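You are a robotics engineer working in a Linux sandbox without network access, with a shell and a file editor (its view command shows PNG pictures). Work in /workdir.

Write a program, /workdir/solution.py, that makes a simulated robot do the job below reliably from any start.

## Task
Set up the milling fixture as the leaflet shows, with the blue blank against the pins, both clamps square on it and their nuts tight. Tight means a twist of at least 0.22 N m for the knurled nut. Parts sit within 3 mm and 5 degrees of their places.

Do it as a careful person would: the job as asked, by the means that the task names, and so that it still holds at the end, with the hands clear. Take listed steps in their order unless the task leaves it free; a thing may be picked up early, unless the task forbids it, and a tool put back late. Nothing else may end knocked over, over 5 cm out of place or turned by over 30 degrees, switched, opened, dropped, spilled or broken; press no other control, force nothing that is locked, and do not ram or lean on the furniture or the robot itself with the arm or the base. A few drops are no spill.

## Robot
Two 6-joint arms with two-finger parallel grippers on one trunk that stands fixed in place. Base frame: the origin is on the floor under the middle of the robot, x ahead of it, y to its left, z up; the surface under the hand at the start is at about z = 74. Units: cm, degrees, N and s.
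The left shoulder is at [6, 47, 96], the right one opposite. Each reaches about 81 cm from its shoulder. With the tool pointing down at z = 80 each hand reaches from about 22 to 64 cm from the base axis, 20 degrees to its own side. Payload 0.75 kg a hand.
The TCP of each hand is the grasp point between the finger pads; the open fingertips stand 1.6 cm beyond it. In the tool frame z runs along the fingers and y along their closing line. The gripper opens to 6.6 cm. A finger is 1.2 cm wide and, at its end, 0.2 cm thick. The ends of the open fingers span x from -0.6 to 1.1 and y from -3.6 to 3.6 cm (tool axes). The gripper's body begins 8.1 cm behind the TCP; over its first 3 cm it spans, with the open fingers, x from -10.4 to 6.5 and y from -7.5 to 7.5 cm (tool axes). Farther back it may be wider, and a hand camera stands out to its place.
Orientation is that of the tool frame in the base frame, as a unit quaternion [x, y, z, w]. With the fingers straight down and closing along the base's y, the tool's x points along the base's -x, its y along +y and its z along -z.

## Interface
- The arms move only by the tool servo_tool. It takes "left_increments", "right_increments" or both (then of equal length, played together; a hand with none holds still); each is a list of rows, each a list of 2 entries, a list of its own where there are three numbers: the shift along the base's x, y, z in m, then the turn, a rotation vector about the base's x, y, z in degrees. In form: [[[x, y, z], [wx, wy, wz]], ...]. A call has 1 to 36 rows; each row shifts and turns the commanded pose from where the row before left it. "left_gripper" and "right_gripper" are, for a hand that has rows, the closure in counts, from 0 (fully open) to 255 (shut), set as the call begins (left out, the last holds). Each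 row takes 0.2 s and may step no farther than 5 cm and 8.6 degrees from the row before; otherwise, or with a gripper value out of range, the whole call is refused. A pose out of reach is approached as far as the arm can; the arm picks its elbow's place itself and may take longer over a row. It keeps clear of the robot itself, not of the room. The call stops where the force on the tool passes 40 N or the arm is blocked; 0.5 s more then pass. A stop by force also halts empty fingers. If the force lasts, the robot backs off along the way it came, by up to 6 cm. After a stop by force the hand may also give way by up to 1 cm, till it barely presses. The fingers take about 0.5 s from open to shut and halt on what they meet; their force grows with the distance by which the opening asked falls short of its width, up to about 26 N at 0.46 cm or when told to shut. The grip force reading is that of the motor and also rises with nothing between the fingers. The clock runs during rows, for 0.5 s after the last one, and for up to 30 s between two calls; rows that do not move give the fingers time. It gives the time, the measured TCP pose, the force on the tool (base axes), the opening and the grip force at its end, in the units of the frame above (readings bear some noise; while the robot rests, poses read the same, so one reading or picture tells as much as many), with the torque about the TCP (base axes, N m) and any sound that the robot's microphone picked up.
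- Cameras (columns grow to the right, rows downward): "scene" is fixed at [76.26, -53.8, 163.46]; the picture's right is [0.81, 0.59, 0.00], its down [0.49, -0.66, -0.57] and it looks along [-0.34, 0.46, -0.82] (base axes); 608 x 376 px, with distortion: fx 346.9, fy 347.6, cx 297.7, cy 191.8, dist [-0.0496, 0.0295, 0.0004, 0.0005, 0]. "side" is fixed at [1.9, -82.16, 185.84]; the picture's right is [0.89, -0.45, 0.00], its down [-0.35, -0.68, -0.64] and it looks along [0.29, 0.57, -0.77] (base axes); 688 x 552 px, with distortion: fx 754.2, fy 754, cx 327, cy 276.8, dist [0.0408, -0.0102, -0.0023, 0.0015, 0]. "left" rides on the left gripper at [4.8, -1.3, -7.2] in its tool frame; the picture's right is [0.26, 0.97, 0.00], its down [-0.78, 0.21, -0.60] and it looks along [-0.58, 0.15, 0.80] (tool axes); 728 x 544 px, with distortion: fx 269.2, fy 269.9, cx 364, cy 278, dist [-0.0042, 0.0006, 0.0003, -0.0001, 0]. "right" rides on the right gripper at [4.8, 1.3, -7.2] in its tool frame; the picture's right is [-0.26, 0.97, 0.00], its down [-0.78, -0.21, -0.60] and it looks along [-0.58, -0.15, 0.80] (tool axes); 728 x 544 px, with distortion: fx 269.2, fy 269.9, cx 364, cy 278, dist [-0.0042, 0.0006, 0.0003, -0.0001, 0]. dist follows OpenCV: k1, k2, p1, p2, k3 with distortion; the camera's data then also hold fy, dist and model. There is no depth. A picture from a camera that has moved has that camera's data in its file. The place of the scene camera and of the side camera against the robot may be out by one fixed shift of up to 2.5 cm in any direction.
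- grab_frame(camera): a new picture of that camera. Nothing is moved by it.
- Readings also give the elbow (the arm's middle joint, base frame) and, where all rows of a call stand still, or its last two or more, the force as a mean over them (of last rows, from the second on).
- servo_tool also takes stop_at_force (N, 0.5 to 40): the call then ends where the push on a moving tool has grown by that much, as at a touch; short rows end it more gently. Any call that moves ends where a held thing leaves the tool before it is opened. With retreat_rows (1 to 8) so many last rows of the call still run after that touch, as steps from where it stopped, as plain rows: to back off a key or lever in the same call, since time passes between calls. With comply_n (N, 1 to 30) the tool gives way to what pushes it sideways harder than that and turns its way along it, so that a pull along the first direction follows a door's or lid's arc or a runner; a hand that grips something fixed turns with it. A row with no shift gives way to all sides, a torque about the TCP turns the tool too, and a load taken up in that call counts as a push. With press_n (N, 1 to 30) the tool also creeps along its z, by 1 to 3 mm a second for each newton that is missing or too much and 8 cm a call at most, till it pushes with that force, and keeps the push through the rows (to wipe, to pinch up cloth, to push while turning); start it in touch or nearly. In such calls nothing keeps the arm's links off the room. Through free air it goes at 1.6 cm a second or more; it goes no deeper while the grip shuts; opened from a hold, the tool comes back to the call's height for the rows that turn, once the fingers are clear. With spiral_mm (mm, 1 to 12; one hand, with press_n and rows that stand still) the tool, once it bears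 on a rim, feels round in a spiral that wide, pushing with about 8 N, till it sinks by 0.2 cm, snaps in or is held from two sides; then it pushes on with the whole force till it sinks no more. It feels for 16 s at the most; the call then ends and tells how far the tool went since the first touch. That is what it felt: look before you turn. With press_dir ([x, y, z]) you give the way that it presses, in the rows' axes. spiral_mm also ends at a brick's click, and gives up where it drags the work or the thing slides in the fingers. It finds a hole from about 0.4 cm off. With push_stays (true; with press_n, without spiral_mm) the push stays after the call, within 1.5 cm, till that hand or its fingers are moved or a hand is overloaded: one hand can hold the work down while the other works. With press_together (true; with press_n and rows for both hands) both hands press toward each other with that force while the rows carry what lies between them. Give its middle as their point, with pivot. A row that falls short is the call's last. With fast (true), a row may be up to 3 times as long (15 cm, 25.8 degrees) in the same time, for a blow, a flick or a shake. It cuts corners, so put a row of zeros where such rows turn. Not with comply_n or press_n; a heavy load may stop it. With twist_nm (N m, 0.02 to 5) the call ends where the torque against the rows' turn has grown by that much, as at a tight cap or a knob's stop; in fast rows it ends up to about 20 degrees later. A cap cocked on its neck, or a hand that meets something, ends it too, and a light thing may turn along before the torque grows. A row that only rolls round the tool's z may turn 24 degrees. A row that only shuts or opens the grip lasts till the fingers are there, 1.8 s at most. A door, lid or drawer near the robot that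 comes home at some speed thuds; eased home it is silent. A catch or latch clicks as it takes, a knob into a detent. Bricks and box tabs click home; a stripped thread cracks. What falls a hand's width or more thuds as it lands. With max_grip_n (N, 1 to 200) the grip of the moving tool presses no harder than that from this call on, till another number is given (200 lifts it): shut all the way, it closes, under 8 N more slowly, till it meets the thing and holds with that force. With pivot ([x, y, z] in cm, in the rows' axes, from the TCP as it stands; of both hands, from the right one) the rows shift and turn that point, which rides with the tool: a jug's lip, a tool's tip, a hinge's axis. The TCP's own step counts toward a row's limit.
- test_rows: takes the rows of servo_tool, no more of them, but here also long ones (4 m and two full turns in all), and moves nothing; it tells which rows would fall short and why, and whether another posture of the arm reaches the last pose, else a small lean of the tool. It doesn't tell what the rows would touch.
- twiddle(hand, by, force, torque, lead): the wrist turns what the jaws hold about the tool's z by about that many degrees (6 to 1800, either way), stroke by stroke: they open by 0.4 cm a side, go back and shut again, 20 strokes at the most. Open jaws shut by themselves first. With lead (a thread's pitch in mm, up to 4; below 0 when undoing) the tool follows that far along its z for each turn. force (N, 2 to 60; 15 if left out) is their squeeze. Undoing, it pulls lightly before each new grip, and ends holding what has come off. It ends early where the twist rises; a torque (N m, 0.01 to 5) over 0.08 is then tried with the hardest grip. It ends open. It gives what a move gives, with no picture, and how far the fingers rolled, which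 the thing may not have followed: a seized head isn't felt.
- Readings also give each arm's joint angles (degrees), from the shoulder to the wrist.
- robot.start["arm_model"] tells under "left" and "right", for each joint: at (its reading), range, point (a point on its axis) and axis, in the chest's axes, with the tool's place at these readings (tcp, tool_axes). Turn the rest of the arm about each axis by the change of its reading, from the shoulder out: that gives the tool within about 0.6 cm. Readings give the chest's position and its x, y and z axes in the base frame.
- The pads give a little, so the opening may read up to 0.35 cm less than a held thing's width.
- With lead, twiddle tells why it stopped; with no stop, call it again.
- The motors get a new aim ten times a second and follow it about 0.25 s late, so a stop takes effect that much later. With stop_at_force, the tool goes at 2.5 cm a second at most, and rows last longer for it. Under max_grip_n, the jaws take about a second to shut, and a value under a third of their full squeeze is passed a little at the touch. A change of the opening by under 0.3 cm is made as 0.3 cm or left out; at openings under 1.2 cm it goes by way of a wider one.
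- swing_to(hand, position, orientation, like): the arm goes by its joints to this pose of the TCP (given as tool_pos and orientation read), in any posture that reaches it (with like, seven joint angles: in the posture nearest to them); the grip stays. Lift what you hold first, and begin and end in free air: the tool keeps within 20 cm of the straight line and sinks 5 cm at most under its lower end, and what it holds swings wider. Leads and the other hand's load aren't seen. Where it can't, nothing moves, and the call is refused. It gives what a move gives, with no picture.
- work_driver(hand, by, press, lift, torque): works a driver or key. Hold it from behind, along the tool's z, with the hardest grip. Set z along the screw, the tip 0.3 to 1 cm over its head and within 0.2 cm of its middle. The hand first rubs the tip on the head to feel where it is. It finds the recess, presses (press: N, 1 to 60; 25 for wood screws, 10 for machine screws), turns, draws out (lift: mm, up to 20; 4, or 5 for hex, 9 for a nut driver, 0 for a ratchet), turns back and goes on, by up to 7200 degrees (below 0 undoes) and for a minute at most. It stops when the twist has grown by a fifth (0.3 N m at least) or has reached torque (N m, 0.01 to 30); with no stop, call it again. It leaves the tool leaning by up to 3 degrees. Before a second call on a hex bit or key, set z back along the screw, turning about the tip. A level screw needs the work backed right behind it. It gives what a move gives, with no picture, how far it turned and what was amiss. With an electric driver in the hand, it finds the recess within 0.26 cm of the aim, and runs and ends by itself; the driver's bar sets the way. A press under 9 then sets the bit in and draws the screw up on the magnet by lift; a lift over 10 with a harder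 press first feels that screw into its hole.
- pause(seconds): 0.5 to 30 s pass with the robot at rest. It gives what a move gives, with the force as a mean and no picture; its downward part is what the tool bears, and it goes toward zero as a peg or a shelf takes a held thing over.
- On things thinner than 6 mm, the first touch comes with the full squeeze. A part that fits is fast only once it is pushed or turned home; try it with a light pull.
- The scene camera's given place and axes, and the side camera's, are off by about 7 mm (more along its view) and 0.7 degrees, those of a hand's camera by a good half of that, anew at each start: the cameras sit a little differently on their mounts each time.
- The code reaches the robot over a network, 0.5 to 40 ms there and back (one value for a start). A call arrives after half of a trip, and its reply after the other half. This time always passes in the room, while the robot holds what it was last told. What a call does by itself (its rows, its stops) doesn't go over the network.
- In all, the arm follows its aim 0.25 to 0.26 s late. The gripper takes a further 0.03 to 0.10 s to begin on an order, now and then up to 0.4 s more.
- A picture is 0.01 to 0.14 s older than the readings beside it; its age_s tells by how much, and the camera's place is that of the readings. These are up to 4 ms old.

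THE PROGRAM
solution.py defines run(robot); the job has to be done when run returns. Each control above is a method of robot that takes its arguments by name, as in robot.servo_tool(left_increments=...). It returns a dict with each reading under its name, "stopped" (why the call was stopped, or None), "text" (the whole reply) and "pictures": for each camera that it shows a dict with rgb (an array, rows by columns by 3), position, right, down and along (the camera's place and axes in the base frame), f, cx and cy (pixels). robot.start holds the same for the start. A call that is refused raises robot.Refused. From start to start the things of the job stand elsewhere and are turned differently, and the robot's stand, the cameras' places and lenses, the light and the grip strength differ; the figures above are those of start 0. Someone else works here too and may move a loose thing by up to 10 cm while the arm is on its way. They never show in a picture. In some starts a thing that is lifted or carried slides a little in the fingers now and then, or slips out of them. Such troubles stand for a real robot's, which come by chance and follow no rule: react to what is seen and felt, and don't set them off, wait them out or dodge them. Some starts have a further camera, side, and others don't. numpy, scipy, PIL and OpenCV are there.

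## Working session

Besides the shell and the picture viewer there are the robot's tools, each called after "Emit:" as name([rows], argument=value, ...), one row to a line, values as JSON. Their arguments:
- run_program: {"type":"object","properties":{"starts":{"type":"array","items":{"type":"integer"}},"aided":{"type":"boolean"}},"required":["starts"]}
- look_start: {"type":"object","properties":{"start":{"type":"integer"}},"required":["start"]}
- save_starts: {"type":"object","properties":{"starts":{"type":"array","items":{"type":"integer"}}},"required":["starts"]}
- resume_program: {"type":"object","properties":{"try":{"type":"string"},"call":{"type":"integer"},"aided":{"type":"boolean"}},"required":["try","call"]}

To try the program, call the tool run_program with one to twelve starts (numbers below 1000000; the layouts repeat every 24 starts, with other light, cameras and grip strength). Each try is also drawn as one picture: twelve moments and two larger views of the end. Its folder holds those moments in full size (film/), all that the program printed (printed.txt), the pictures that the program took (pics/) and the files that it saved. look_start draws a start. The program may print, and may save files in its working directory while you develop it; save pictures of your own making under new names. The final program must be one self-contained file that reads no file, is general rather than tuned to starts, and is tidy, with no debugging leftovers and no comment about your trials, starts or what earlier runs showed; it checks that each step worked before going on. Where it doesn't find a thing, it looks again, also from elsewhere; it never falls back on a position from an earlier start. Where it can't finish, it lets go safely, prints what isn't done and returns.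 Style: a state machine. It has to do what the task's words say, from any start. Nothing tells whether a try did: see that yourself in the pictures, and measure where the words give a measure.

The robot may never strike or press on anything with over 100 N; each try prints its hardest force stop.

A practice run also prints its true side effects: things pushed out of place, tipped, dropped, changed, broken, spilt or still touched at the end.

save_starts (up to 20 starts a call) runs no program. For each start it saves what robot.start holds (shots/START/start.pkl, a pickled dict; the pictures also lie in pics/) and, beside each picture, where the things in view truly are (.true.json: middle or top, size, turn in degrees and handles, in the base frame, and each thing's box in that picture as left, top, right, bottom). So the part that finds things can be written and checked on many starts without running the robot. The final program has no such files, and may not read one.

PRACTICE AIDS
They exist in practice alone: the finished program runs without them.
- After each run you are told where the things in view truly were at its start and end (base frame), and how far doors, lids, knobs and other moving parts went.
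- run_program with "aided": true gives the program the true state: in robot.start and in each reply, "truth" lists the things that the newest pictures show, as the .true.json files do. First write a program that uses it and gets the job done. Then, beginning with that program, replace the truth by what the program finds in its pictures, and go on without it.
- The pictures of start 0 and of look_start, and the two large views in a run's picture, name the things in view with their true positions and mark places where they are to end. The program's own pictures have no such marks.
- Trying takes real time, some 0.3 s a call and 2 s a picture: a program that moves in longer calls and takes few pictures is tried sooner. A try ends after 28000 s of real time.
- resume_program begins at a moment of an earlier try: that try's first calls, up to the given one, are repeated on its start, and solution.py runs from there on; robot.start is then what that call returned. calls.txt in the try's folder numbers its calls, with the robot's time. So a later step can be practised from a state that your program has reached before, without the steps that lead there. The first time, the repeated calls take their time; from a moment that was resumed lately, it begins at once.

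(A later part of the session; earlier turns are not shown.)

```bash
cd /workdir; cat src/40_world.py src/42_find.py src/45_scout.py
```

```text
# ---------------------------------------------------------------- the world as known

PEGS = ("button", "pin", "post")
HEIGHTS = {"button": 2.6, "pin": 3.6, "post": 3.8, "blank": 1.2, "clamp": 1.2, "washer": 0.4, "nut": 1.7}
WIDTHS = {"button": 1.4, "pin": 1.4, "post": 1.4, "blank": 3.8, "clamp": 2.4, "washer": 2.2, "nut": 3.0}
MASSES = {"blank": 0.5, "clamp": 0.17, "nut": 0.07}
PERIODS = {"blank": np.pi, "clamp": 2 * np.pi}
CLAMP_SEAT, WASHER_SEAT, NUT_SEAT, STUD_HEIGHT = 2.4, 3.6, 4.0, 4.9


@dataclass(eq=False)
class Thing:
    kind: str
    pose: np.ndarray

    @property
    def shape(self):
        return SHAPES[self.kind]

    @property
    def middle(self):
        return carry(self.pose, self.shape.middle)


def overlap(one, other):
    """Whether two things would take up the same room; a shank in a hole or a ring on a stud does not count."""
    def within(a, b):
        corners = a.shape.corners[a.shape.corners[:, 2] > (SHANK - 0.1 if a.kind in PEGS else -9)]
        core = carry(a.pose, corners.mean(axis=0) + 0.6 * (corners - corners.mean(axis=0)))
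        return (b.shape.distance(carry(inverse(b.pose), core)) < 0).any()

    return "stud" not in (one.kind, other.kind) and (within(one, other) or within(other, one))


@dataclass(eq=False)
class Place:
    """Where a part is to rest; so far above that it meets the rim of a hole or stud, and so far it is let go."""
    pose: np.ndarray
    entry: float = 0.0
    release: float = 0.0


def on_axis(part, place, slack=1.0):
    return np.linalg.norm((part.pose - place.pose)[:2, 3]) < 0.21 * slack


def sits(part, place, slack=1.0):
    """Whether a part rests in a place, well within what the job allows."""
    off = inverse(place.pose) @ part.pose
    turn = wrap(np.arctan2(off[1, 0], off[0, 0]), PERIODS[part.kind]) if part.kind in PERIODS else 0
    return on_axis(part, place, slack) and abs(off[2, 3]) < 0.25 and abs(turn) < 3 * DEG * slack


def in_hole(plate, hole):
    return Place(plate @ frame(HOLES[hole] - SHANK * UP), SHANK, 0.35)


def leaflet_steps(plate):
    """The kinds of part in the leaflet's order, each with its place."""
    steps = [(kind, in_hole(plate, hole))
             for kind, holes in zip(PEGS, (BUTTON_HOLES, PIN_HOLES, POST_HOLES)) for hole in holes]
    steps.append(("blank", Place(plate @ frame([-2.4, -0.2, 1.2]))))
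    for kind, height, release in (("clamp", CLAMP_SEAT, 0.0), ("washer", WASHER_SEAT, 0.5), ("nut", NUT_SEAT, 0.5)):
        steps += [(kind, Place(plate @ frame(HOLES[hole] + height * UP), STUD_HEIGHT - height, release))
                  for hole in STUD_HOLES]
    return steps


class World:
    """The bench and the things on it."""

    def __init__(self, plate):
        self.plate, self.bench = plate, plate[2, 3] - PLATE_HEIGHT
        self.things = [Thing("plate", plate), *[Thing("stud", plate @ frame(HOLES[hole])) for hole in STUD_HOLES]]
        self.outline = None

    def margin(self, point):
        """How far within the bench's edge a point lies."""
        return cv2.pointPolygonTest(self.outline, (float(point[0]), float(point[1])), True)

    def occupied(self, thing):
        return any(overlap(thing, other) for other in self.things)

    def bodies(self, *left_out):
        return [(thing.shape, thing.pose) for thing in self.things if thing not in left_out]

    def of_kind(self, *kinds):
        return [thing for thing in self.things if thing.kind in kinds]


class Surroundings:
    """The bodies near one place, ready for many questions about clearance."""

    def __init__(self, bodies, place, reach=26):
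        near = [(shape, pose) for shape, pose in bodies if shape.distance(carry(inverse(pose), place)) < reach]
        self.points = np.vstack([np.zeros((0, 3)), *[carry(pose, shape.skin) for shape, pose in near]])
        self.large = [(shape, inverse(pose)) for shape, pose in near if shape.radius > 3]

    def gap(self, shape, pose):
        local = carry(inverse(pose), self.points)
        low, high = shape.corners.min(axis=0) - 2, shape.corners.max(axis=0) + 2
        local = local[np.all((local > low) & (local < high), axis=1)]
        corners = carry(pose, shape.corners)
        gaps = [other.distance(carry(back, corners)).min() for other, back in self.large]
        return min(2.0, shape.distance(local).min(initial=2.0), *gaps)

    def hand_gap(self, tool, *openings):
        """The least gap of the fingers at some openings, or that of the palm less a margin."""
        fingers = [finger for opening in openings for finger in fingers_at(tool, opening)]
        return min(self.gap(PALM, tool) - 0.3, *[self.gap(*finger) for finger in fingers])

# ---------------------------------------------------------------- finding things

WOOD, NOT_WOOD, STEEL, DARK, BRASS, BLUE = range(6)
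COLOURS = {"leaflet": NOT_WOOD, "stand": BLUE, "board": BLUE, "blank": BLUE, "clamp": DARK, "nut": STEEL,
           "washer": STEEL, "post": BRASS, "button": DARK, "pin": STEEL}
COUNTS = {"leaflet": 1, "stand": 1, "board": 1, "blank": 1, "clamp": 2, "nut": 2, "washer": 2, "post": 2,
          "button": 3, "pin": 3}
STAND_HOLES = box((-4.5, 0, 4.5), (-5, 0, 5), [2.2])
BOARD_SEATS = box((-3, 3), [0], [1.7])
TOPS = {"plate": (*PLATE_HALF, 0.0), "stand": (7, 7.5, 2.2)}
LEAFLET_FOOT = Shape().solid(box((0, 4), (-21, 21), (0, 1)))
PER_CM = 3


def ramp(values, low, high):
    return np.clip((values - low) / (high - low), 0, 1)


def wood_colour(views, bench):
    """The bench's colour as one camera sees it."""
    grid = level_grid([52, 0, bench], 22, 52, 0.5).reshape(-1, 3)
    return np.median(np.vstack([view.sample(view.rgb, grid[in_sight(view, grid, [])], 0) for view in views]), axis=0)


def colour_classes(view):
    """Per class of colour, how well each pixel fits it."""
    if view.colours is None:
        tone = np.log((cv2.GaussianBlur(view.rgb.astype(np.float32), (0, 0), 0.7) + 8) / np.float32(view.arm.wood + 8))
        light, cold = tone.mean(axis=2), tone[..., 2] - tone[..., 0]
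        blue, brass = ramp(cold, 0.35, 0.55), ramp(cold, -0.2, -0.4)
        dark = np.maximum(ramp(light, -0.35, -0.65) * ramp(cold, 0.04, 0.12), ramp(light, -0.9, -1.15))
        dark *= 1 - blue - brass
        steel = ramp(cold, 0.05, 0.14) * (1 - blue) * ramp(light, -0.75, -0.45)
        other = np.minimum(blue + brass + dark + steel, 1)
        view.colours = [np.uint8(255 * fit) for fit in (1 - other, other, steel, dark, brass, blue)]
    return view.colours


def uncovered(view, bodies):
    """A mask of the pixels that show neither the fingers nor the given bodies."""
    mask = np.full(view.rgb.shape[:2], 255, np.uint8)
    for shape, pose in [*view.fingers, *bodies]:
        points = carry(pose, np.vstack([shape.corners, shape.points]))
        points = points[unit(points - view.eye) @ view.pose[:3, 2] > 0.2]
        if len(points) > 2:
            cv2.fillConvexPoly(mask, cv2.convexHull(np.int32(view.project(points))), 0)
    return cv2.erode(mask, np.ones((5, 5), np.uint8))


def colour_at(views, masks, points, colour):
    """How well points fit a class of colour, over the pictures that show them; the nearer ones count more."""
    total, weights = np.zeros((2,) + points.shape[:-1], np.float32)
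    for view, mask in zip(views, masks):
        seen = sample(np.dstack([colour_classes(view)[colour], mask]), view.project(points), 0) / np.float32(255)
        weight = seen[..., 1] * (30 ** 2 / ((points - view.eye) ** 2).sum(axis=-1)) ** 2
        total += weight * seen[..., 0]
        weights += weight
    return total / (weights + 0.003), weights / (weights + 0.003)


def rests(kind):
    """The ways a thing lies on a level: its pose there, the height at which it shows best, its distinct turns."""
    shape = SHAPES[kind]
    if kind == "leaflet":
        return [(np.eye(4), 0.2, np.arange(-21, 22, 3) * DEG)]
    period = {"stand": 180, "board": 180, "blank": 180, "clamp": 360}.get(kind, 0)
    turns = np.arange(0, period + 1e-6, 6 if period == 180 else 12)[:-1 if period else None] * DEG
    ways = [(frame(-shape.middle * [1, 1, 0]), {"board": 0.8, "stand": 2.2, "clamp": 0.8}.get(kind) or HEIGHTS[kind], turns)]
    if kind in PEGS:
        lying = frame([0, 0, HEAD_RADIUS], rot_y(np.pi / 2)) @ frame(-shape.middle)
        ways.append((lying, 1.0, np.arange(0, 360, 15) * DEG))
    return ways


def stencil(shape, pose, height):
    """Weights that add up to one within a shape's section, and to minus one in a band round it."""
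    half = (np.ceil((np.abs(carry(pose, shape.corners)[:, :2]).max() + 2) * PER_CM) + 0.5) / PER_CM
    grid = level_grid([0.5 / PER_CM, 0.5 / PER_CM, height - 0.1], half - 1e-6, half - 1e-6, PER_CM)
    local = carry(inverse(pose), grid)
    gap = shape.distance(local)
    inside, band = gap < -0.05, (gap > 0.3) & (gap < 1.0 + 0.02 * shape.radius)
    if shape is LEAFLET_FOOT:
        band &= local[..., 0] < 2
    return np.float32(inside / inside.sum()), np.float32(band / band.sum())


def best_views(views, thing, bodies, count=4):
    """The pictures that show most of a thing from nearest."""
    spots = carry(thing.pose, thing.shape.points[::len(thing.shape.points) // 8])
    worth = [in_sight(view, spots, bodies).mean() / np.linalg.norm(view.eye - thing.middle) for view in views]
    return [views[i] for i in np.argsort(worth)[::-1][:count] if worth[i] > 0]


def is_upright(pose):
    return pose[2, 2] > 0.9


def fit_resting(thing, views, bodies, shift, turn, rise=0.3):
    """Fit a thing that rests on a level, within so much of where it is thought to be; gives the support."""
    if is_upright(thing.pose) and thing.kind in (*PEGS, "washer", "nut"):
        turn = 0.0
    coarse, fine = level_freedoms(shift, turn, rise), level_freedoms(0.4, min(turn, 0.1), rise)
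    thing.pose, support = fit_shape(thing.shape, thing.pose, views, coarse, fine, bodies)
    return support


def fit_placed(part, place, views, bodies):
    """Fit a part where it was put; one in a hole or on a stud can only ride up. Gives the support."""
    if not place.release:
        part.pose = place.pose
        return fit_resting(part, views, bodies, 0.7, 0.8 / part.shape.radius, 0)
    coarse, fine = level_freedoms(0, 0, 0.6), level_freedoms(0.03, 0, 0.2)
    part.pose, support = fit_shape(part.shape, shifted(place.pose, 0.4 * UP), views, coarse, fine, bodies)
    return support


def fit_cocked(part, place, views, bodies):
    """Fit a part that may stand askew in its hole's mouth or hang on its stud's end; gives the support."""
    mouth = place.pose[:3, 3] + place.entry * UP
    poses = [frame(mouth, rot(tilt)) @ frame(-0.3 * UP) for tilt in box(*[np.arange(-30, 31, 6) * DEG] * 2, [0])]
    start = max(poses, key=lambda pose: support_of(traces_of(part.shape, pose, views, bodies)))
    part.pose, support = refine(part.shape, start, views, np.diag([0.05, 0.05, 0.1, 0.1, 0.1, 0])[:5], bodies)
    return support


def fit_held(shape, pose, view, bodies):
    """Fit a part between the fingers; the farther it would have slid or turned, the clearer that has to show."""
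    axes, pinch = np.kron(np.eye(2), view.tool[:3, :3].T), carry(view.tool, FINGERTIP)
    sliding = axes[[0, 2, 4]] * np.array([0.4, 0.4, 9 * DEG])[:, None]
    seating = axes * np.array([0.3, 0.06, 0.3, 1 * DEG, 5 * DEG, 1 * DEG])[:, None]

    def fit(start, span, doubt):
        found, support = fit_shape(shape, start, [view], span * sliding, seating, bodies, pinch)
        return support - doubt - (shape.distance(carry(inverse(found), pinch)) > 0.5), found, support

    fits = [fit(pose, 0.3, 0.0), fit(pose, 1, 0.04)]
    if max(support for *_, support in fits) < 0.38:
        for turn in np.arange(-80, 81, 20) * DEG:
            start = search(shape, moved(pose, turn * axes[4], pinch), [view], sliding * [[4], [4], [1]], bodies, pinch)
            fits.append(fit(start, 1, 0.15 if turn else 0.1))
    return max(fits, key=lambda fit: fit[0])[1:]


def guesses_on_bench(world, views, masks, kind, centre, half):
    """Poses on the bench at which the colours suggest a thing, each with a score."""
    shape, guesses = LEAFLET_FOOT if kind == "leaflet" else SHAPES[kind], []
    for rest, height, turns in rests(kind):
        grid = level_grid([*centre[:2], world.bench + height], *half, PER_CM)
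        fit, known = colour_at(views, masks, grid, COLOURS[kind])
        scores = []
        for turn in turns:
            inside, band = stencil(shape, frame(rotation=rot_z(turn)) @ rest, height)
            within, seen, beside = (cv2.filter2D(image, -1, weights, borderType=cv2.BORDER_CONSTANT)
                                    for image, weights in ((fit, inside), (known, inside), (fit, band)))
            scores.append(within / np.maximum(seen, 0.6) - beside)
        best = np.max(scores, axis=0)
        peaks = (best == cv2.dilate(best, np.ones((7, 7)))) & (best > 0.25)
        peaks = zip(best[peaks], turns[np.argmax(scores, axis=0)[peaks]], grid[peaks] - height * UP)
        peaks = sorted([peak for peak in peaks if world.margin(peak[2]) > 0.3], key=lambda peak: -peak[0])
        for score, turn, spot in peaks[:3 + 2 * COUNTS[kind]]:
            ends = (0, np.pi) if kind == "clamp" or not is_upright(rest) else (0,)
            guesses += [(score, frame(spot, rot_z(turn + end)) @ rest) for end in ends]
    return guesses


def guesses_in_seats(world, views, kind):
    """The holes and seats at which the colours suggest a thing, each with a score."""
    if kind in PEGS:
        seats = [carry(stand.pose, STAND_HOLES) for stand in world.of_kind("stand")]
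        seats = np.vstack([*seats, carry(world.plate, np.delete(HOLES, STUD_HOLES, axis=0))]) - SHANK * UP
    elif kind == "washer":
        seats = [carry(board.pose, BOARD_SEATS) for board in world.of_kind("board")]
        seats = np.vstack([*seats, carry(world.plate, HOLES[list(STUD_HOLES)] + WASHER_SEAT * UP)])
    elif kind == "nut":
        seats = np.vstack([carry(world.plate, HOLES[list(STUD_HOLES)] + (NUT_SEAT + ride) * UP) for ride in (0.1, 0.7)])
    else:
        return []
    tops = seats[:, None] + circle(0.4 if kind in PEGS else 0.8, HEIGHTS[kind], 6)
    fit = colour_at(views, [uncovered(view, []) for view in views], tops, COLOURS[kind])[0].mean(axis=1)
    return [(0.7 * score, frame(seat)) for score, seat in zip(fit, seats) if score > 0.6]


def confirmed(world, views, kind, guesses):
    """The things that the edges bear out, the surest first; a guess is a merit, a pose and how far off it may be."""
    bodies, rated, found = world.bodies(), [], []
    for merit, pose, shift in guesses:
        thing = Thing(kind, pose)
        if not world.occupied(thing):
            nearest = best_views(views, thing, bodies)
            if kind == "leaflet":
                fit_resting(thing, nearest, bodies, 3.0, 0.06)
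            support = fit_resting(thing, nearest, bodies, shift, min(0.2, 0.8 / thing.shape.radius))
            if support > 0.2 and support + merit > 0.66:
                rated.append((support + merit, thing))
    for _, thing in sorted(rated, key=lambda pair: -pair[0]):
        if not any(overlap(thing, other) for other in found):
            found.append(thing)
    return found


def find(world, views, kind, centre, half):
    """Things of a kind in a region that the world does not know yet."""
    masks, shift = [uncovered(view, world.bodies()) for view in views], 0.5 if SHAPES[kind].radius < 3 else 0.9
    guesses = [(*guess, shift) for guess in guesses_on_bench(world, views, masks, kind, centre, half)]
    guesses += [(*guess, 0.15) for guess in guesses_in_seats(world, views, kind)]
    pale = 0.09 if COLOURS[kind] in (STEEL, NOT_WOOD) else 0.0
    return confirmed(world, views, kind, [(0.4 * score + pale, pose, shift) for score, pose, shift in guesses
                                          if np.all(np.abs(pose[:3, 3] - centre)[:2] < half)])


def find_on_top(world, views, kind, base):
    """Things of a kind that have fallen on the plate or the stand; colour tells little there, so every pose is tried."""
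    shape, (rest, _, turns), (*half, height), poses = SHAPES[kind], rests(kind)[-1], TOPS[base.kind], []
    freedoms = level_freedoms(1.4, turns[1] / 2 if len(turns) > 1 else 0)
    rings = carry(world.plate, HOLES[RINGS != "-"])
    for x, y, turn in itertools.product(*[np.arange(1.4 - size, size, 2.8) for size in half], turns):
        pose = search(shape, base.pose @ frame([x, y, height], rot_z(turn)) @ rest, views, freedoms)
        if kind != "washer" or np.linalg.norm(rings - pose[:3, 3], axis=1).min() > 0.5:
            poses.append(pose)
    poses.sort(key=lambda pose: -support_of(traces_of(shape, pose, views, ())))
    return confirmed(world, views, kind, [(0.29, pose, 0.3) for pose in poses[:40]])


def bench_outline(world, views):
    """The corners of the wood round the plate."""
    grid = level_grid([55, 0, world.bench], 40, 62, 1)
    wood, known = colour_at(views, [uncovered(view, []) for view in views], grid, WOOD)
    near_plate = np.all(np.abs(carry(inverse(world.plate), grid))[..., :2] < PLATE_HALF + 6, axis=-1)
    solid = cv2.morphologyEx(np.uint8((wood > 0.6) & (known > 0.5)), cv2.MORPH_OPEN, np.ones((3, 3)))
    labels = cv2.connectedComponents(solid, connectivity=4)[1]
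    ours = np.isin(labels, labels[near_plate & (labels > 0)])
    return cv2.convexHull(np.float32(grid[ours][:, :2]))

# ---------------------------------------------------------------- looking round

BENCH = 74.0
# Place, heading and lean of the left hand; the right one mirrors them.
PARKED = ((28, 46, 97), 0, 0)
LOOKOUTS = (((38, 10, 94), -35, 6), ((30, 8, 94), -50, 0), ((29, 27, 95), -15, 0), ((44, 27, 95), -25, 15),
            ((46, 38, 95), -45, 0), ((46, 46, 95), 0, 15), ((30, 38, 95), -20, 0), PARKED)
PLATE_VIEWS = ((0, 0), (55, 5), (35, 30), (0, 40), (-35, 30), (-55, 5), (0, -20))


def posted(arm, post, swivel=0):
    (x, y, z), heading, lean = post
    side = np.sign(arm.shoulder[1])
    return tool_frame([x, side * y, z], side * (heading + swivel) * DEG, lean * DEG)


def view_pose(arm, target, distance, heading, lean, lowest):
    """A pose in reach, near the wished one, from which the camera sees a point clear of the fingers; or None."""
    sight = np.array([-np.sin(20 * DEG), 0, np.cos(20 * DEG)])
    changes = itertools.product(range(-30, 41, 5), range(0, 22, 2))
    for tilt, back in sorted(changes, key=lambda change: abs(change[0]) / 5 + change[1] / 2):
        tool = tool_frame((0, 0, 0), heading, lean + tilt * DEG)
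        tool = shifted(tool, target - carry(tool, arm.mount[:3, 3] + (distance + back) * sight))
        if tool[2, 3] > lowest and arm.solve(tool, -4 * DEG) is not None:
            return tool
    return None


def calibrate(arm, survey):
    """Look at the plate from many sides; gives the pictures."""
    views = []
    for post in LOOKOUTS:
        arm.swing(posted(arm, post))
        views.append(arm.look())
        if survey.add(views[-1]):
            break
    else:
        raise Trouble(f"the {arm.side} hand's camera does not find the plate")
    survey.solve()
    for heading, lean in PLATE_VIEWS:
        centre = survey.plate[:3, 3]
        tool = view_pose(arm, centre, 20, arm.bearing(centre) + heading * DEG, lean * DEG, BENCH + 12)
        if tool is not None:
            arm.swing(tool)
            views.append(arm.look())
            if survey.add(views[-1]):
                survey.solve()
    return views


def scan(arm, posts, swivel=0):
    views = []
    for post in posts:
        arm.swing(posted(arm, post, swivel), **arm.opened(FULL_OPENING))
        views.append(arm.look())
    return views
```

```bash
cd /workdir; cat src/50_plan.py src/55_handle.py
```

```text
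# ---------------------------------------------------------------- planning

# The gripper keeps clear of the robot's deck on the far side of this plane.
DECK_NORMAL, DECK_DISTANCE = np.array([0.866, 0, 0.5]), 65.0


@dataclass(eq=False)
class Hold:
    """A way to hold a part: its pose in the tool's frame.

    A rough hold, aslant or end to end, only serves to lift a lying peg to a better spot; it gives the span it needs.
    """
    pose: np.ndarray
    cost: float
    lying: bool = False
    span: float = 0.0


@dataclass
class Carry:
    """One arm's way with a part: the tool's pose where it takes it and where it leaves it."""
    cost: float
    arm: Arm
    hold: Hold
    pick: np.ndarray
    opening: float
    place: Place
    drop: np.ndarray
    leaving: float


def holding(point, heading, lean, depth):
    """The part's pose in a tool that pinches a point of it, with the fingers' lowest corner so far below that."""
    corner = np.array([0.38 + 0.55 * np.sign(lean) * min(1, abs(lean) / (10 * DEG)), 0, 1.6])
    down = np.array([np.sin(lean), 0, np.cos(lean)])
    pinch = np.array([0.38, 0, corner[2] - (depth - (corner[0] - 0.38) * down[0]) / down[2]])
    return frame(pinch) @ inverse(tool_frame(point, heading, lean))


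@functools.cache
def holds_of(kind):
    holds = []
    for degrees in (0, 10, 18, 25, 30, 35, 40, 45, 50, -10, -18, -25, -30, -35, -40, -45, -50):
        lean = degrees * DEG
        cost = 0.6 * (degrees / 40) ** 2 + 0.008 * max(0, abs(degrees) - 40) ** 2 + 0.8 * (degrees < 0)
        if kind == "blank":
            holds += [Hold(holding([0, y, 0.8], np.pi / 2, lean, 0.6), cost + 2 * abs(y)) for y in (0, -1, 1)]
        elif kind == "clamp":
            holds += [Hold(holding([x, 0, 0.8], heading, lean, 0.6), cost + 0.6 * abs(x - 1.4))
                      for x in (1.4, 0, 3) for heading in (0, np.pi)]
        elif kind == "washer":
            holds.append(Hold(holding([0, 0, 0.2], 0, lean, 0.45), cost))
            if abs(degrees) < 20:
                holds.append(Hold(holding([0, 0, 0.25], 0, lean, 0.24), cost + 2))
        elif kind == "nut":
            holds.append(Hold(holding([0, 0, 1.15], 0, lean, 0.7), cost))
        else:
            length, lying = HEIGHTS[kind], frame(rotation=rot_y(np.pi / 2))
            height = min(length - 0.4, 2.5)
            shank_hidden = degrees < 15
            holds.append(Hold(holding([0, 0, height], 0, lean, 0.7), cost + 0.5 * shank_hidden))
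            ways = [(height, heading, 0.0) for heading in (0, 180) if degrees % 10 == 0 or abs(degrees) == 45]
            if abs(degrees) in (0, 25, 35, 45):
                ways += [(height, heading, 2.7) for heading in (40, 140, 220, 320)]
                ways += [(length / 2, heading, length) for heading in (90, 270)]
            holds += [Hold(holding([along, 0, 0], heading * DEG, lean, 0.56) @ lying, cost + (7 if span else 1), True, span)
                      for along, heading, span in ways]
    return holds


def turns_of(kind):
    """The turns about its own z under which a part is the same."""
    step = {"blank": 180, "clamp": 360}.get(kind, 15)
    return [frame(rotation=rot_z(angle)) for angle in np.arange(0, 360, step) * DEG]


def strain(arm, tool):
    """How awkward a pose is for an arm: 0 when easy, more where it has failed before, infinite when out of reach."""
    q = arm.solve(tool)
    if q is None:
        return np.inf
    spare = np.minimum(q - JOINT_LOW, JOINT_HIGH - q) / DEG
    over_deck = carry(chain(arm.shoulder, q)[0], [-3, 0, -8]) @ DECK_NORMAL - DECK_DISTANCE
    if over_deck < 0:
        return np.inf
    limits = 2 * (np.maximum(1 - np.r_[spare, over_deck] / [20, 10, 20, 30, 20, 25, 2], 0) ** 2).sum()
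    failures = sum(np.all(np.abs(twist(other, tool)) < np.repeat([1.5, 12 * DEG], 3)) for other in arm.failed)
    return float(limits + 0.05 * q[5] ** 2 + 3 * failures)


def crowding(around, bench, tool, opening, closed=0.0):
    """The cost of having the hand near other things as it comes down to a pose; infinite where it would touch."""
    fingers = np.vstack([carry(pose, shape.corners) for shape, pose in fingers_at(tool, opening)])
    if carry(tool, PALM.corners)[:, 2].min() < bench + 0.4 or fingers[:, 2].min() < bench - 0.05:
        return np.inf
    gap = around.hand_gap(tool, opening, closed)
    if gap > 0.05:
        gap = min(gap, around.hand_gap(shifted(tool, 1.5 * UP), opening))
    return 5 * max(0, 1 - gap / 0.8) ** 2 if gap > 0.05 else np.inf


class Stance:
    """The best ways for the hands to have one part at one pose."""

    def __init__(self, world, part, pose, spares):
        self.kind, self.pose, self.spares = part.kind, pose, spares
        self.bench = min(world.bench, carry(pose, part.shape.corners)[:, 2].min())
        self.around = Surroundings(world.bodies(part), pose[:3, 3])
        self.found = {}

    def best(self, arm, hold):
        """The cost, the tool's pose and the fingers' opening."""
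        if (arm, hold) not in self.found:
            tools = [self.pose @ turn @ inverse(hold.pose) for turn in turns_of(self.kind)]
            tools = [tool for tool in tools if abs(tool[2, 1]) < 0.1 and tool[2, 2] < -0.62]
            best = (np.inf, None, None)
            for cost, tool in sorted(((strain(arm, tool), tool) for tool in tools), key=lambda pair: pair[0]):
                if cost < best[0] and arm.solve(shifted(tool, 4 * UP), 3 * DEG) is not None:
                    for spare, extra in self.spares:
                        opening = (hold.span or WIDTHS[self.kind]) + 2 * spare
                        if cost + extra < best[0]:
                            total = cost + extra + crowding(self.around, self.bench, tool, opening, WIDTHS[self.kind] - 0.15)
                            best = min(best, (total, tool, opening), key=lambda way: way[0])
            self.found[arm, hold] = best
        return self.found[arm, hold]


TAKING, LEAVING = ((0.7, 0), (0.45, 0.6), (0.3, 1.5)), ((0.55, 0), (0.35, 0.3))
RELAY_COST = 4.0


def ranked(stance, arms):
    """Each arm and hold that is possible in a stance, the cheapest first."""
    ways = [(stance.best(arm, hold)[0] + hold.cost, arm, hold) for arm in arms for hold in holds_of(stance.kind)]
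    return sorted([way for way in ways if way[0] < np.inf], key=lambda way: way[0])


def cheapest(ways, stance):
    """The way that is best when it also has to serve in another stance."""
    best = (np.inf, None, None)
    for cost, arm, hold in ways:
        if cost < best[0]:
            best = min(best, (cost + stance.best(arm, hold)[0], arm, hold), key=lambda way: way[0])
    return best


def central_spots(world, arms):
    """Spots on the bench, those that suit both arms first."""
    spots = [spot for spot in level_grid([42, 0, world.bench], 18, 31, 0.4).reshape(-1, 3) if world.margin(spot) > 4]
    return sorted(spots, key=lambda spot: max(np.linalg.norm(spot - arm.shoulder) for arm in arms))


def relay_places(world, part, arms):
    """Free places that suit both arms, each with the cost of leaving the part there."""
    places = []
    if part.kind in PEGS:
        places = [(0, in_hole(world.plate, hole)) for hole in np.flatnonzero((RINGS == "-") & (HOLES[:, 0] < -2))]
        places = [(cost, place) for cost, place in places if not world.occupied(Thing(part.kind, place.pose))
                  and np.linalg.norm(place.pose[:3, 3] - part.pose[:3, 3]) > 1]
        if is_upright(part.pose):
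            return places
    rest = rests(part.kind)[-1][0]
    turns = np.arange(0, {"blank": 180, "washer": 1, "nut": 1}.get(part.kind, 360), 22.5) * DEG
    used = []
    for spot in central_spots(world, arms):
        if len(used) < 10 and all(np.linalg.norm(spot - other) > 3 for other in used):
            around = Surroundings(world.bodies(part), spot, 12)
            poses = [frame(spot, rot_z(turn)) @ rest for turn in turns]
            poses = [pose for pose in poses if around.gap(part.shape, pose) > 1.5
                     and min(map(world.margin, carry(pose, part.shape.corners))) > 1.5]
            places += [(2 * (part.kind in PEGS), Place(pose)) for pose in poses]
            used += [spot] if poses else []
    return places


def plan_carry(world, arms, part, goal, held=None, direct=True):
    """The next carry on the best way to the goal: straight there, or to a place where the part is taken anew.

    For a part that is in a hand already, held gives the arm and the hold.
    """
    start = Stance(world, part, part.pose, TAKING)
    end = Stance(world, part, shifted(goal.pose, goal.release * UP), LEAVING)
    firsts = [(0, *held)] if held else ranked(start, arms)
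    best, arm, hold = cheapest(firsts if direct else [], end)
    choice = (arm, hold, goal, end)
    if firsts and best > RELAY_COST + firsts[0][0]:
        lasts = ranked(end, arms)
        for extra, place in relay_places(world, part, arms):
            middle = Stance(world, part, place.pose, TAKING)
            cost, arm, hold = cheapest(firsts[:20], middle)
            cost += RELAY_COST + extra
            if cost < best:
                onward = cheapest([way for way in lasts if way[2].lying != is_upright(place.pose)][:12], middle)[0]
                cost += onward if onward < np.inf else 30 if place.entry else 60
            if cost < best:
                best, choice = cost, (arm, hold, place, middle)
    if best == np.inf:
        return None
    arm, hold, place, stance = choice
    return Carry(best, arm, hold, *start.best(arm, hold)[1:], place, *stance.best(arm, hold)[1:])


@dataclass
class Drag:
    """A level stroke with the shut fingertips pressed on a part, and where it should leave the part."""
    cost: float
    arm: Arm
    start: np.ndarray
    stroke: np.ndarray
    result: np.ndarray


def slid(part, point, stroke):
    """The poses through which a flat part trails when a point of it is moved."""
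    poses, count = [part.pose], int(np.linalg.norm(stroke) / 0.7) + 1
    for _ in range(count):
        middle = carry(poses[-1], part.shape.middle)
        across = np.cross(UP, carry(poses[-1], point) - middle)
        turn = across @ stroke / count / (part.shape.radius ** 2 + across @ across)
        poses.append(moved(poses[-1], np.r_[stroke / count - turn * across, turn * UP], middle))
    return poses


def drag_start(world, arm, around, contact, stroke):
    """The cost and the tool's pose for shut fingertips on a point, clear for a stroke."""
    best = (np.inf, None)
    for lean in (0, 15, 25, 32, 37, 42):
        tool = tool_frame(contact, arm.bearing(contact), lean * DEG)
        tool = shifted(tool, contact - carry(tool, FINGERTIP + [0.5 if lean else 0, 0, 0.3]))
        poses = [shifted(tool, share * stroke) for share in (-0.05, 0.5, 1)]
        cost = np.mean([strain(arm, pose) for pose in poses])
        if cost < best[0]:
            cost += np.mean([crowding(around, world.bench, pose, 0) for pose in poses])
            best = min(best, (cost, tool), key=lambda way: way[0])
    return best


def plan_drag(world, arms, part):
    """A drag that brings a far or hemmed-in blank or clamp to where it can be picked up; or None."""
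    arm = min(arms, key=lambda arm: np.linalg.norm(arm.shoulder - part.middle))
    inward = unit((arm.shoulder - part.middle) * [1, 1, 0])
    around = Surroundings(world.bodies(part), part.middle)
    points = box([0], (-6.2, 0, 6.2), [1.2]) if part.kind == "blank" else box((1.4, 4.3), [0], [1.2])
    least, best = min(0.5, around.gap(part.shape, shifted(part.pose, 0.1 * UP))), None
    for point, swerve, length in itertools.product(points, (0, 35, -35, 70, -70), (3, 6, 9)):
        stroke = rot_z(swerve * DEG) @ inward * length
        cost, start = drag_start(world, arm, around, carry(part.pose, point), stroke)
        if cost + 0.15 * length >= (best.cost if best else np.inf):
            continue
        poses = slid(part, point, stroke)
        gap = min(around.gap(part.shape, shifted(pose, 0.1 * UP)) for pose in poses[1:])
        if gap >= least and min(map(world.margin, carry(poses[-1], part.shape.corners))) > 3:
            picks = ranked(Stance(world, part, poses[-1], TAKING), [arm])
            cost += (picks[0][0] if picks else 20 - length * np.cos(swerve * DEG)) + 0.15 * length + 2 * max(0, 1.5 - gap)
            if best is None or cost < best.cost:
                best = Drag(cost, arm, start, stroke, poses[-1])
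    return best

# ---------------------------------------------------------------- handling

HOVER = 3.2
ROUTES = ((13.5, 0), (16, 0), (14, 6), (18, 6), (16, 13), (21, 13))


class Hand:
    """An arm at work in the world, and the part that it holds."""

    def __init__(self, arm, world):
        self.arm, self.world = arm, world
        self.part = self.grasp = None
        self.span = 0.0

    @property
    def held_pose(self):
        return self.arm.pose @ self.grasp

    def clearance(self, path):
        """The least gap between the hand, with what it holds, and everything else."""
        tools = [self.arm.pose_at(q) for q in path]
        around = Surroundings(self.world.bodies(self.part), tools[0][:3, 3], np.inf)
        gaps = [around.hand_gap(tool, self.arm.width) for tool in tools]
        if self.part:
            gaps += [around.gap(self.part.shape, tool @ self.grasp) for tool in tools]
        return min(*gaps, *[tool[2, 3] - self.world.bench - 9 for tool in tools])

    def travel(self, goal, **options):
        """Go up, over everything and down to a pose."""
        arm, routes = self.arm, []
        arm.trim = np.zeros(3)
        for height, back in ROUTES:
            height += self.world.bench
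            corners = [arm.raised(arm.pose, height), arm.raised(arm.pose, height, back),
                       arm.raised(goal, height, back), arm.raised(goal, height), goal]
            path, last, gap = [arm.q], arm.pose, 0
            for leg, corner in enumerate(corners):
                if leg in (2, 4) or np.abs(twist(last, corner)).max() > 0.3:
                    rows = arm.way(path[-1], corner, 4.0 if leg == 2 else 3.0, leg != 2)
                    gap = self.clearance(rows) if leg == 2 else gap
                    path, last = path + rows, corner
            routes.append((gap, path[1:]))
            if gap > 1.6:
                break
        arm.follow(max(routes, key=lambda route: route[0])[1], **options)

    def lift(self, height):
        arm = self.arm
        arm.line(arm.raised(arm.pose, min(arm.pose[2, 3] + height, self.world.bench + 17)), free=False)

    def park(self):
        parked = posted(self.arm, PARKED)
        if np.linalg.norm(self.arm.pose[:3, 3] - parked[:3, 3]) > 3:
            self.travel(parked)

    def look(self, target):
        """A picture; where it shows the plate, the arm's place is corrected by it near a target point."""
        view = self.arm.look()
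        if np.linalg.norm(target - self.world.plate[:3, 3]) < 14:
            found = sight_plate(view, self.world.plate, view.pose, 7, (0.15, 0.3 * DEG))
            if found is not None:
                self.arm.trim = self.arm.trim + carry(found[0] @ inverse(view.pose), target) - target
        return self.arm.place(view)

    def take(self, part, tool, span):
        """Go down round a part and grip it."""
        arm = self.arm
        arm.line(tool, 1.0)
        arm.settle(tool, 0.13)
        arm.grip(0)
        self.part, self.grasp, self.span = part, inverse(arm.pose) @ part.pose, span
        if not span:
            self.grasp[1, 3] -= carry(self.grasp, part.shape.middle)[1]
        if not self.holds():
            raise Trouble(f"the fingers missed the {part.kind}")
        arm.load = MASSES.get(part.kind, 0.02)

    def holds(self):
        if self.part is None:
            return False
        return self.arm.width > 0.5 if self.span else -0.45 < self.arm.width - WIDTHS[self.part.kind] < 0.25

    def let_go(self, opening):
        self.arm.grip(opening)
        self.part, self.arm.load = None, 0.0

    def measure_grasp(self, view):
        """See how the part sits between the fingers."""
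        if not self.holds():
            raise Trouble(f"the {self.part.kind} has left the fingers")
        if self.span:
            return
        before = view.tool @ self.grasp
        pose, support = fit_held(self.part.shape, before, view, self.world.bodies(self.part))
        if support < 0.28:
            raise Trouble(f"the {self.part.kind} is not seen between the fingers")
        self.grasp = inverse(view.tool) @ pose
        if np.linalg.norm(twist(before, pose)[3:]) > 12 * DEG:
            raise Trouble(f"the {self.part.kind} has turned in the fingers")

    def tool_for(self, pose, like):
        """The tool's pose, near a given one, that brings the held part to a pose."""
        now = inverse(pose) @ like @ self.grasp
        turn = np.arctan2(now[1, 0] - now[0, 1], now[0, 0] + now[1, 1])
        if self.part.kind in PERIODS:
            turn -= wrap(turn, PERIODS[self.part.kind])
        return pose @ frame(rotation=rot_z(turn)) @ inverse(self.grasp)

    def bring(self, pose, pace=0.8, free=False):
        self.arm.line(self.tool_for(pose, self.arm.pose), pace, free=free)

    def align(self, pose):
        """Look, and correct the held part's pose in free air."""
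        self.measure_grasp(self.look(pose[:3, 3]))
        tool = self.tool_for(pose, self.arm.pose)
        if np.abs(twist(self.arm.pose, tool) / np.repeat([0.3, 2 * DEG], 3)).max() > 1:
            self.arm.line(tool, 0.8)
        self.arm.settle(tool, [0.07, 0.07, 0.25])

    def above(self, place):
        return self.held_pose[2, 3] - place.pose[2, 3]

    def enter(self, place):
        """Get the held part into its hole or over its stud: by aim, and failing that by feel."""
        kind, over = self.part.kind, place.entry + 0.8
        for attempt in range(4):
            self.align(shifted(place.pose, over * UP))
            self.bring(shifted(place.pose, (place.entry - 0.55) * UP), 0.5)
            if kind == "nut":
                self.measure_grasp(self.look(place.pose[:3, 3]))
                if self.has_entered(place, -0.08, 0.16 + 0.08 * attempt):
                    return
            else:
                if not self.has_entered(place, 0.25) and (attempt > 1 or kind == "washer"):
                    self.arm.press(5, spiral_mm=4)
                if self.has_entered(place, 0.25):
                    self.measure_grasp(self.look(place.pose[:3, 3]))
                    if self.has_entered(place, 0.15, 0.5) and self.sinks(place):
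                        return
            self.arm.line(shifted(self.arm.pose, (over - self.above(place)) * UP), free=False)
        raise Trouble(f"the {kind} did not go in")

    def has_entered(self, place, depth, aside=np.inf):
        """Whether the held part is in by some depth, and no more than so far aside."""
        return self.above(place) < place.entry - depth and np.linalg.norm((self.held_pose - place.pose)[:2, 3]) < aside

    def sinks(self, place):
        """Lower a part that has entered to the height at which it is let go; tells whether it gets there."""
        low = place.release + 0.35 if place.release else place.entry
        if self.above(place) > low:
            self.bring(shifted(place.pose, place.release * UP))
        if self.above(place) > low:
            self.arm.press(5, spiral_mm=3)
        return self.above(place) <= low

    def lay(self, pose, exactly):
        """Lower the held part until it bears on what is under it."""
        if exactly:
            self.bring(shifted(pose, 0.4 * UP))
            self.arm.settle(self.tool_for(shifted(pose, 0.4 * UP), self.arm.pose), [0.12, 0.12, 0.4])
        self.arm.load = 0.0
        self.bring(shifted(pose, -(0.1 if exactly else 0.3) * UP), 0.5)

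    def push_home(self, place):
        """Press the held blank against the side pins, and slide it along them until the end pin holds it back."""
        aim = np.array([-0.7, -0.5, -0.1])
        for _ in range(5):
            self.bring(place.pose @ frame(aim), 0.5)
            at = carry(inverse(place.pose), self.held_pose[:3, 3])
            off_side, off_end = at[0] > 0.05 and aim[0] > -1.6, aim[1] - at[1] < 0.5 or at[1] < -0.25
            if not off_side and not off_end:
                break
            aim += [-0.5 * off_side, (1.5 if aim[1] < 0 else 0.6) * (off_end and aim[1] < 1.8), 0]
        self.arm.get_in_step()

    def set_down(self, spots):
        """Lower the held part onto the first free spot that the arm reaches, and let it go."""
        arm, part = self.arm, self.part
        for spot, lean in itertools.product(spots, (0, 25 * DEG)):
            tool = tool_frame(spot, arm.bearing(spot), lean)
            lowest = min(carry(pose, shape.corners)[:, 2].min()
                         for shape, pose in [(part.shape, tool @ self.grasp), *fingers_at(tool, arm.width)])
            tool = shifted(tool, (spot[2] - lowest) * UP)
            around = Surroundings(self.world.bodies(part), spot)
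            if strain(arm, tool) < 2 and min(around.hand_gap(tool, arm.width + 1),
                                             around.gap(part.shape, tool @ self.grasp)) > 1:
                self.travel(shifted(tool, HOVER * UP))
                arm.line(tool, 0.8, free=False)
                break
        part.pose = self.held_pose
        self.let_go(arm.width + 1)
        self.lift(HOVER)
```

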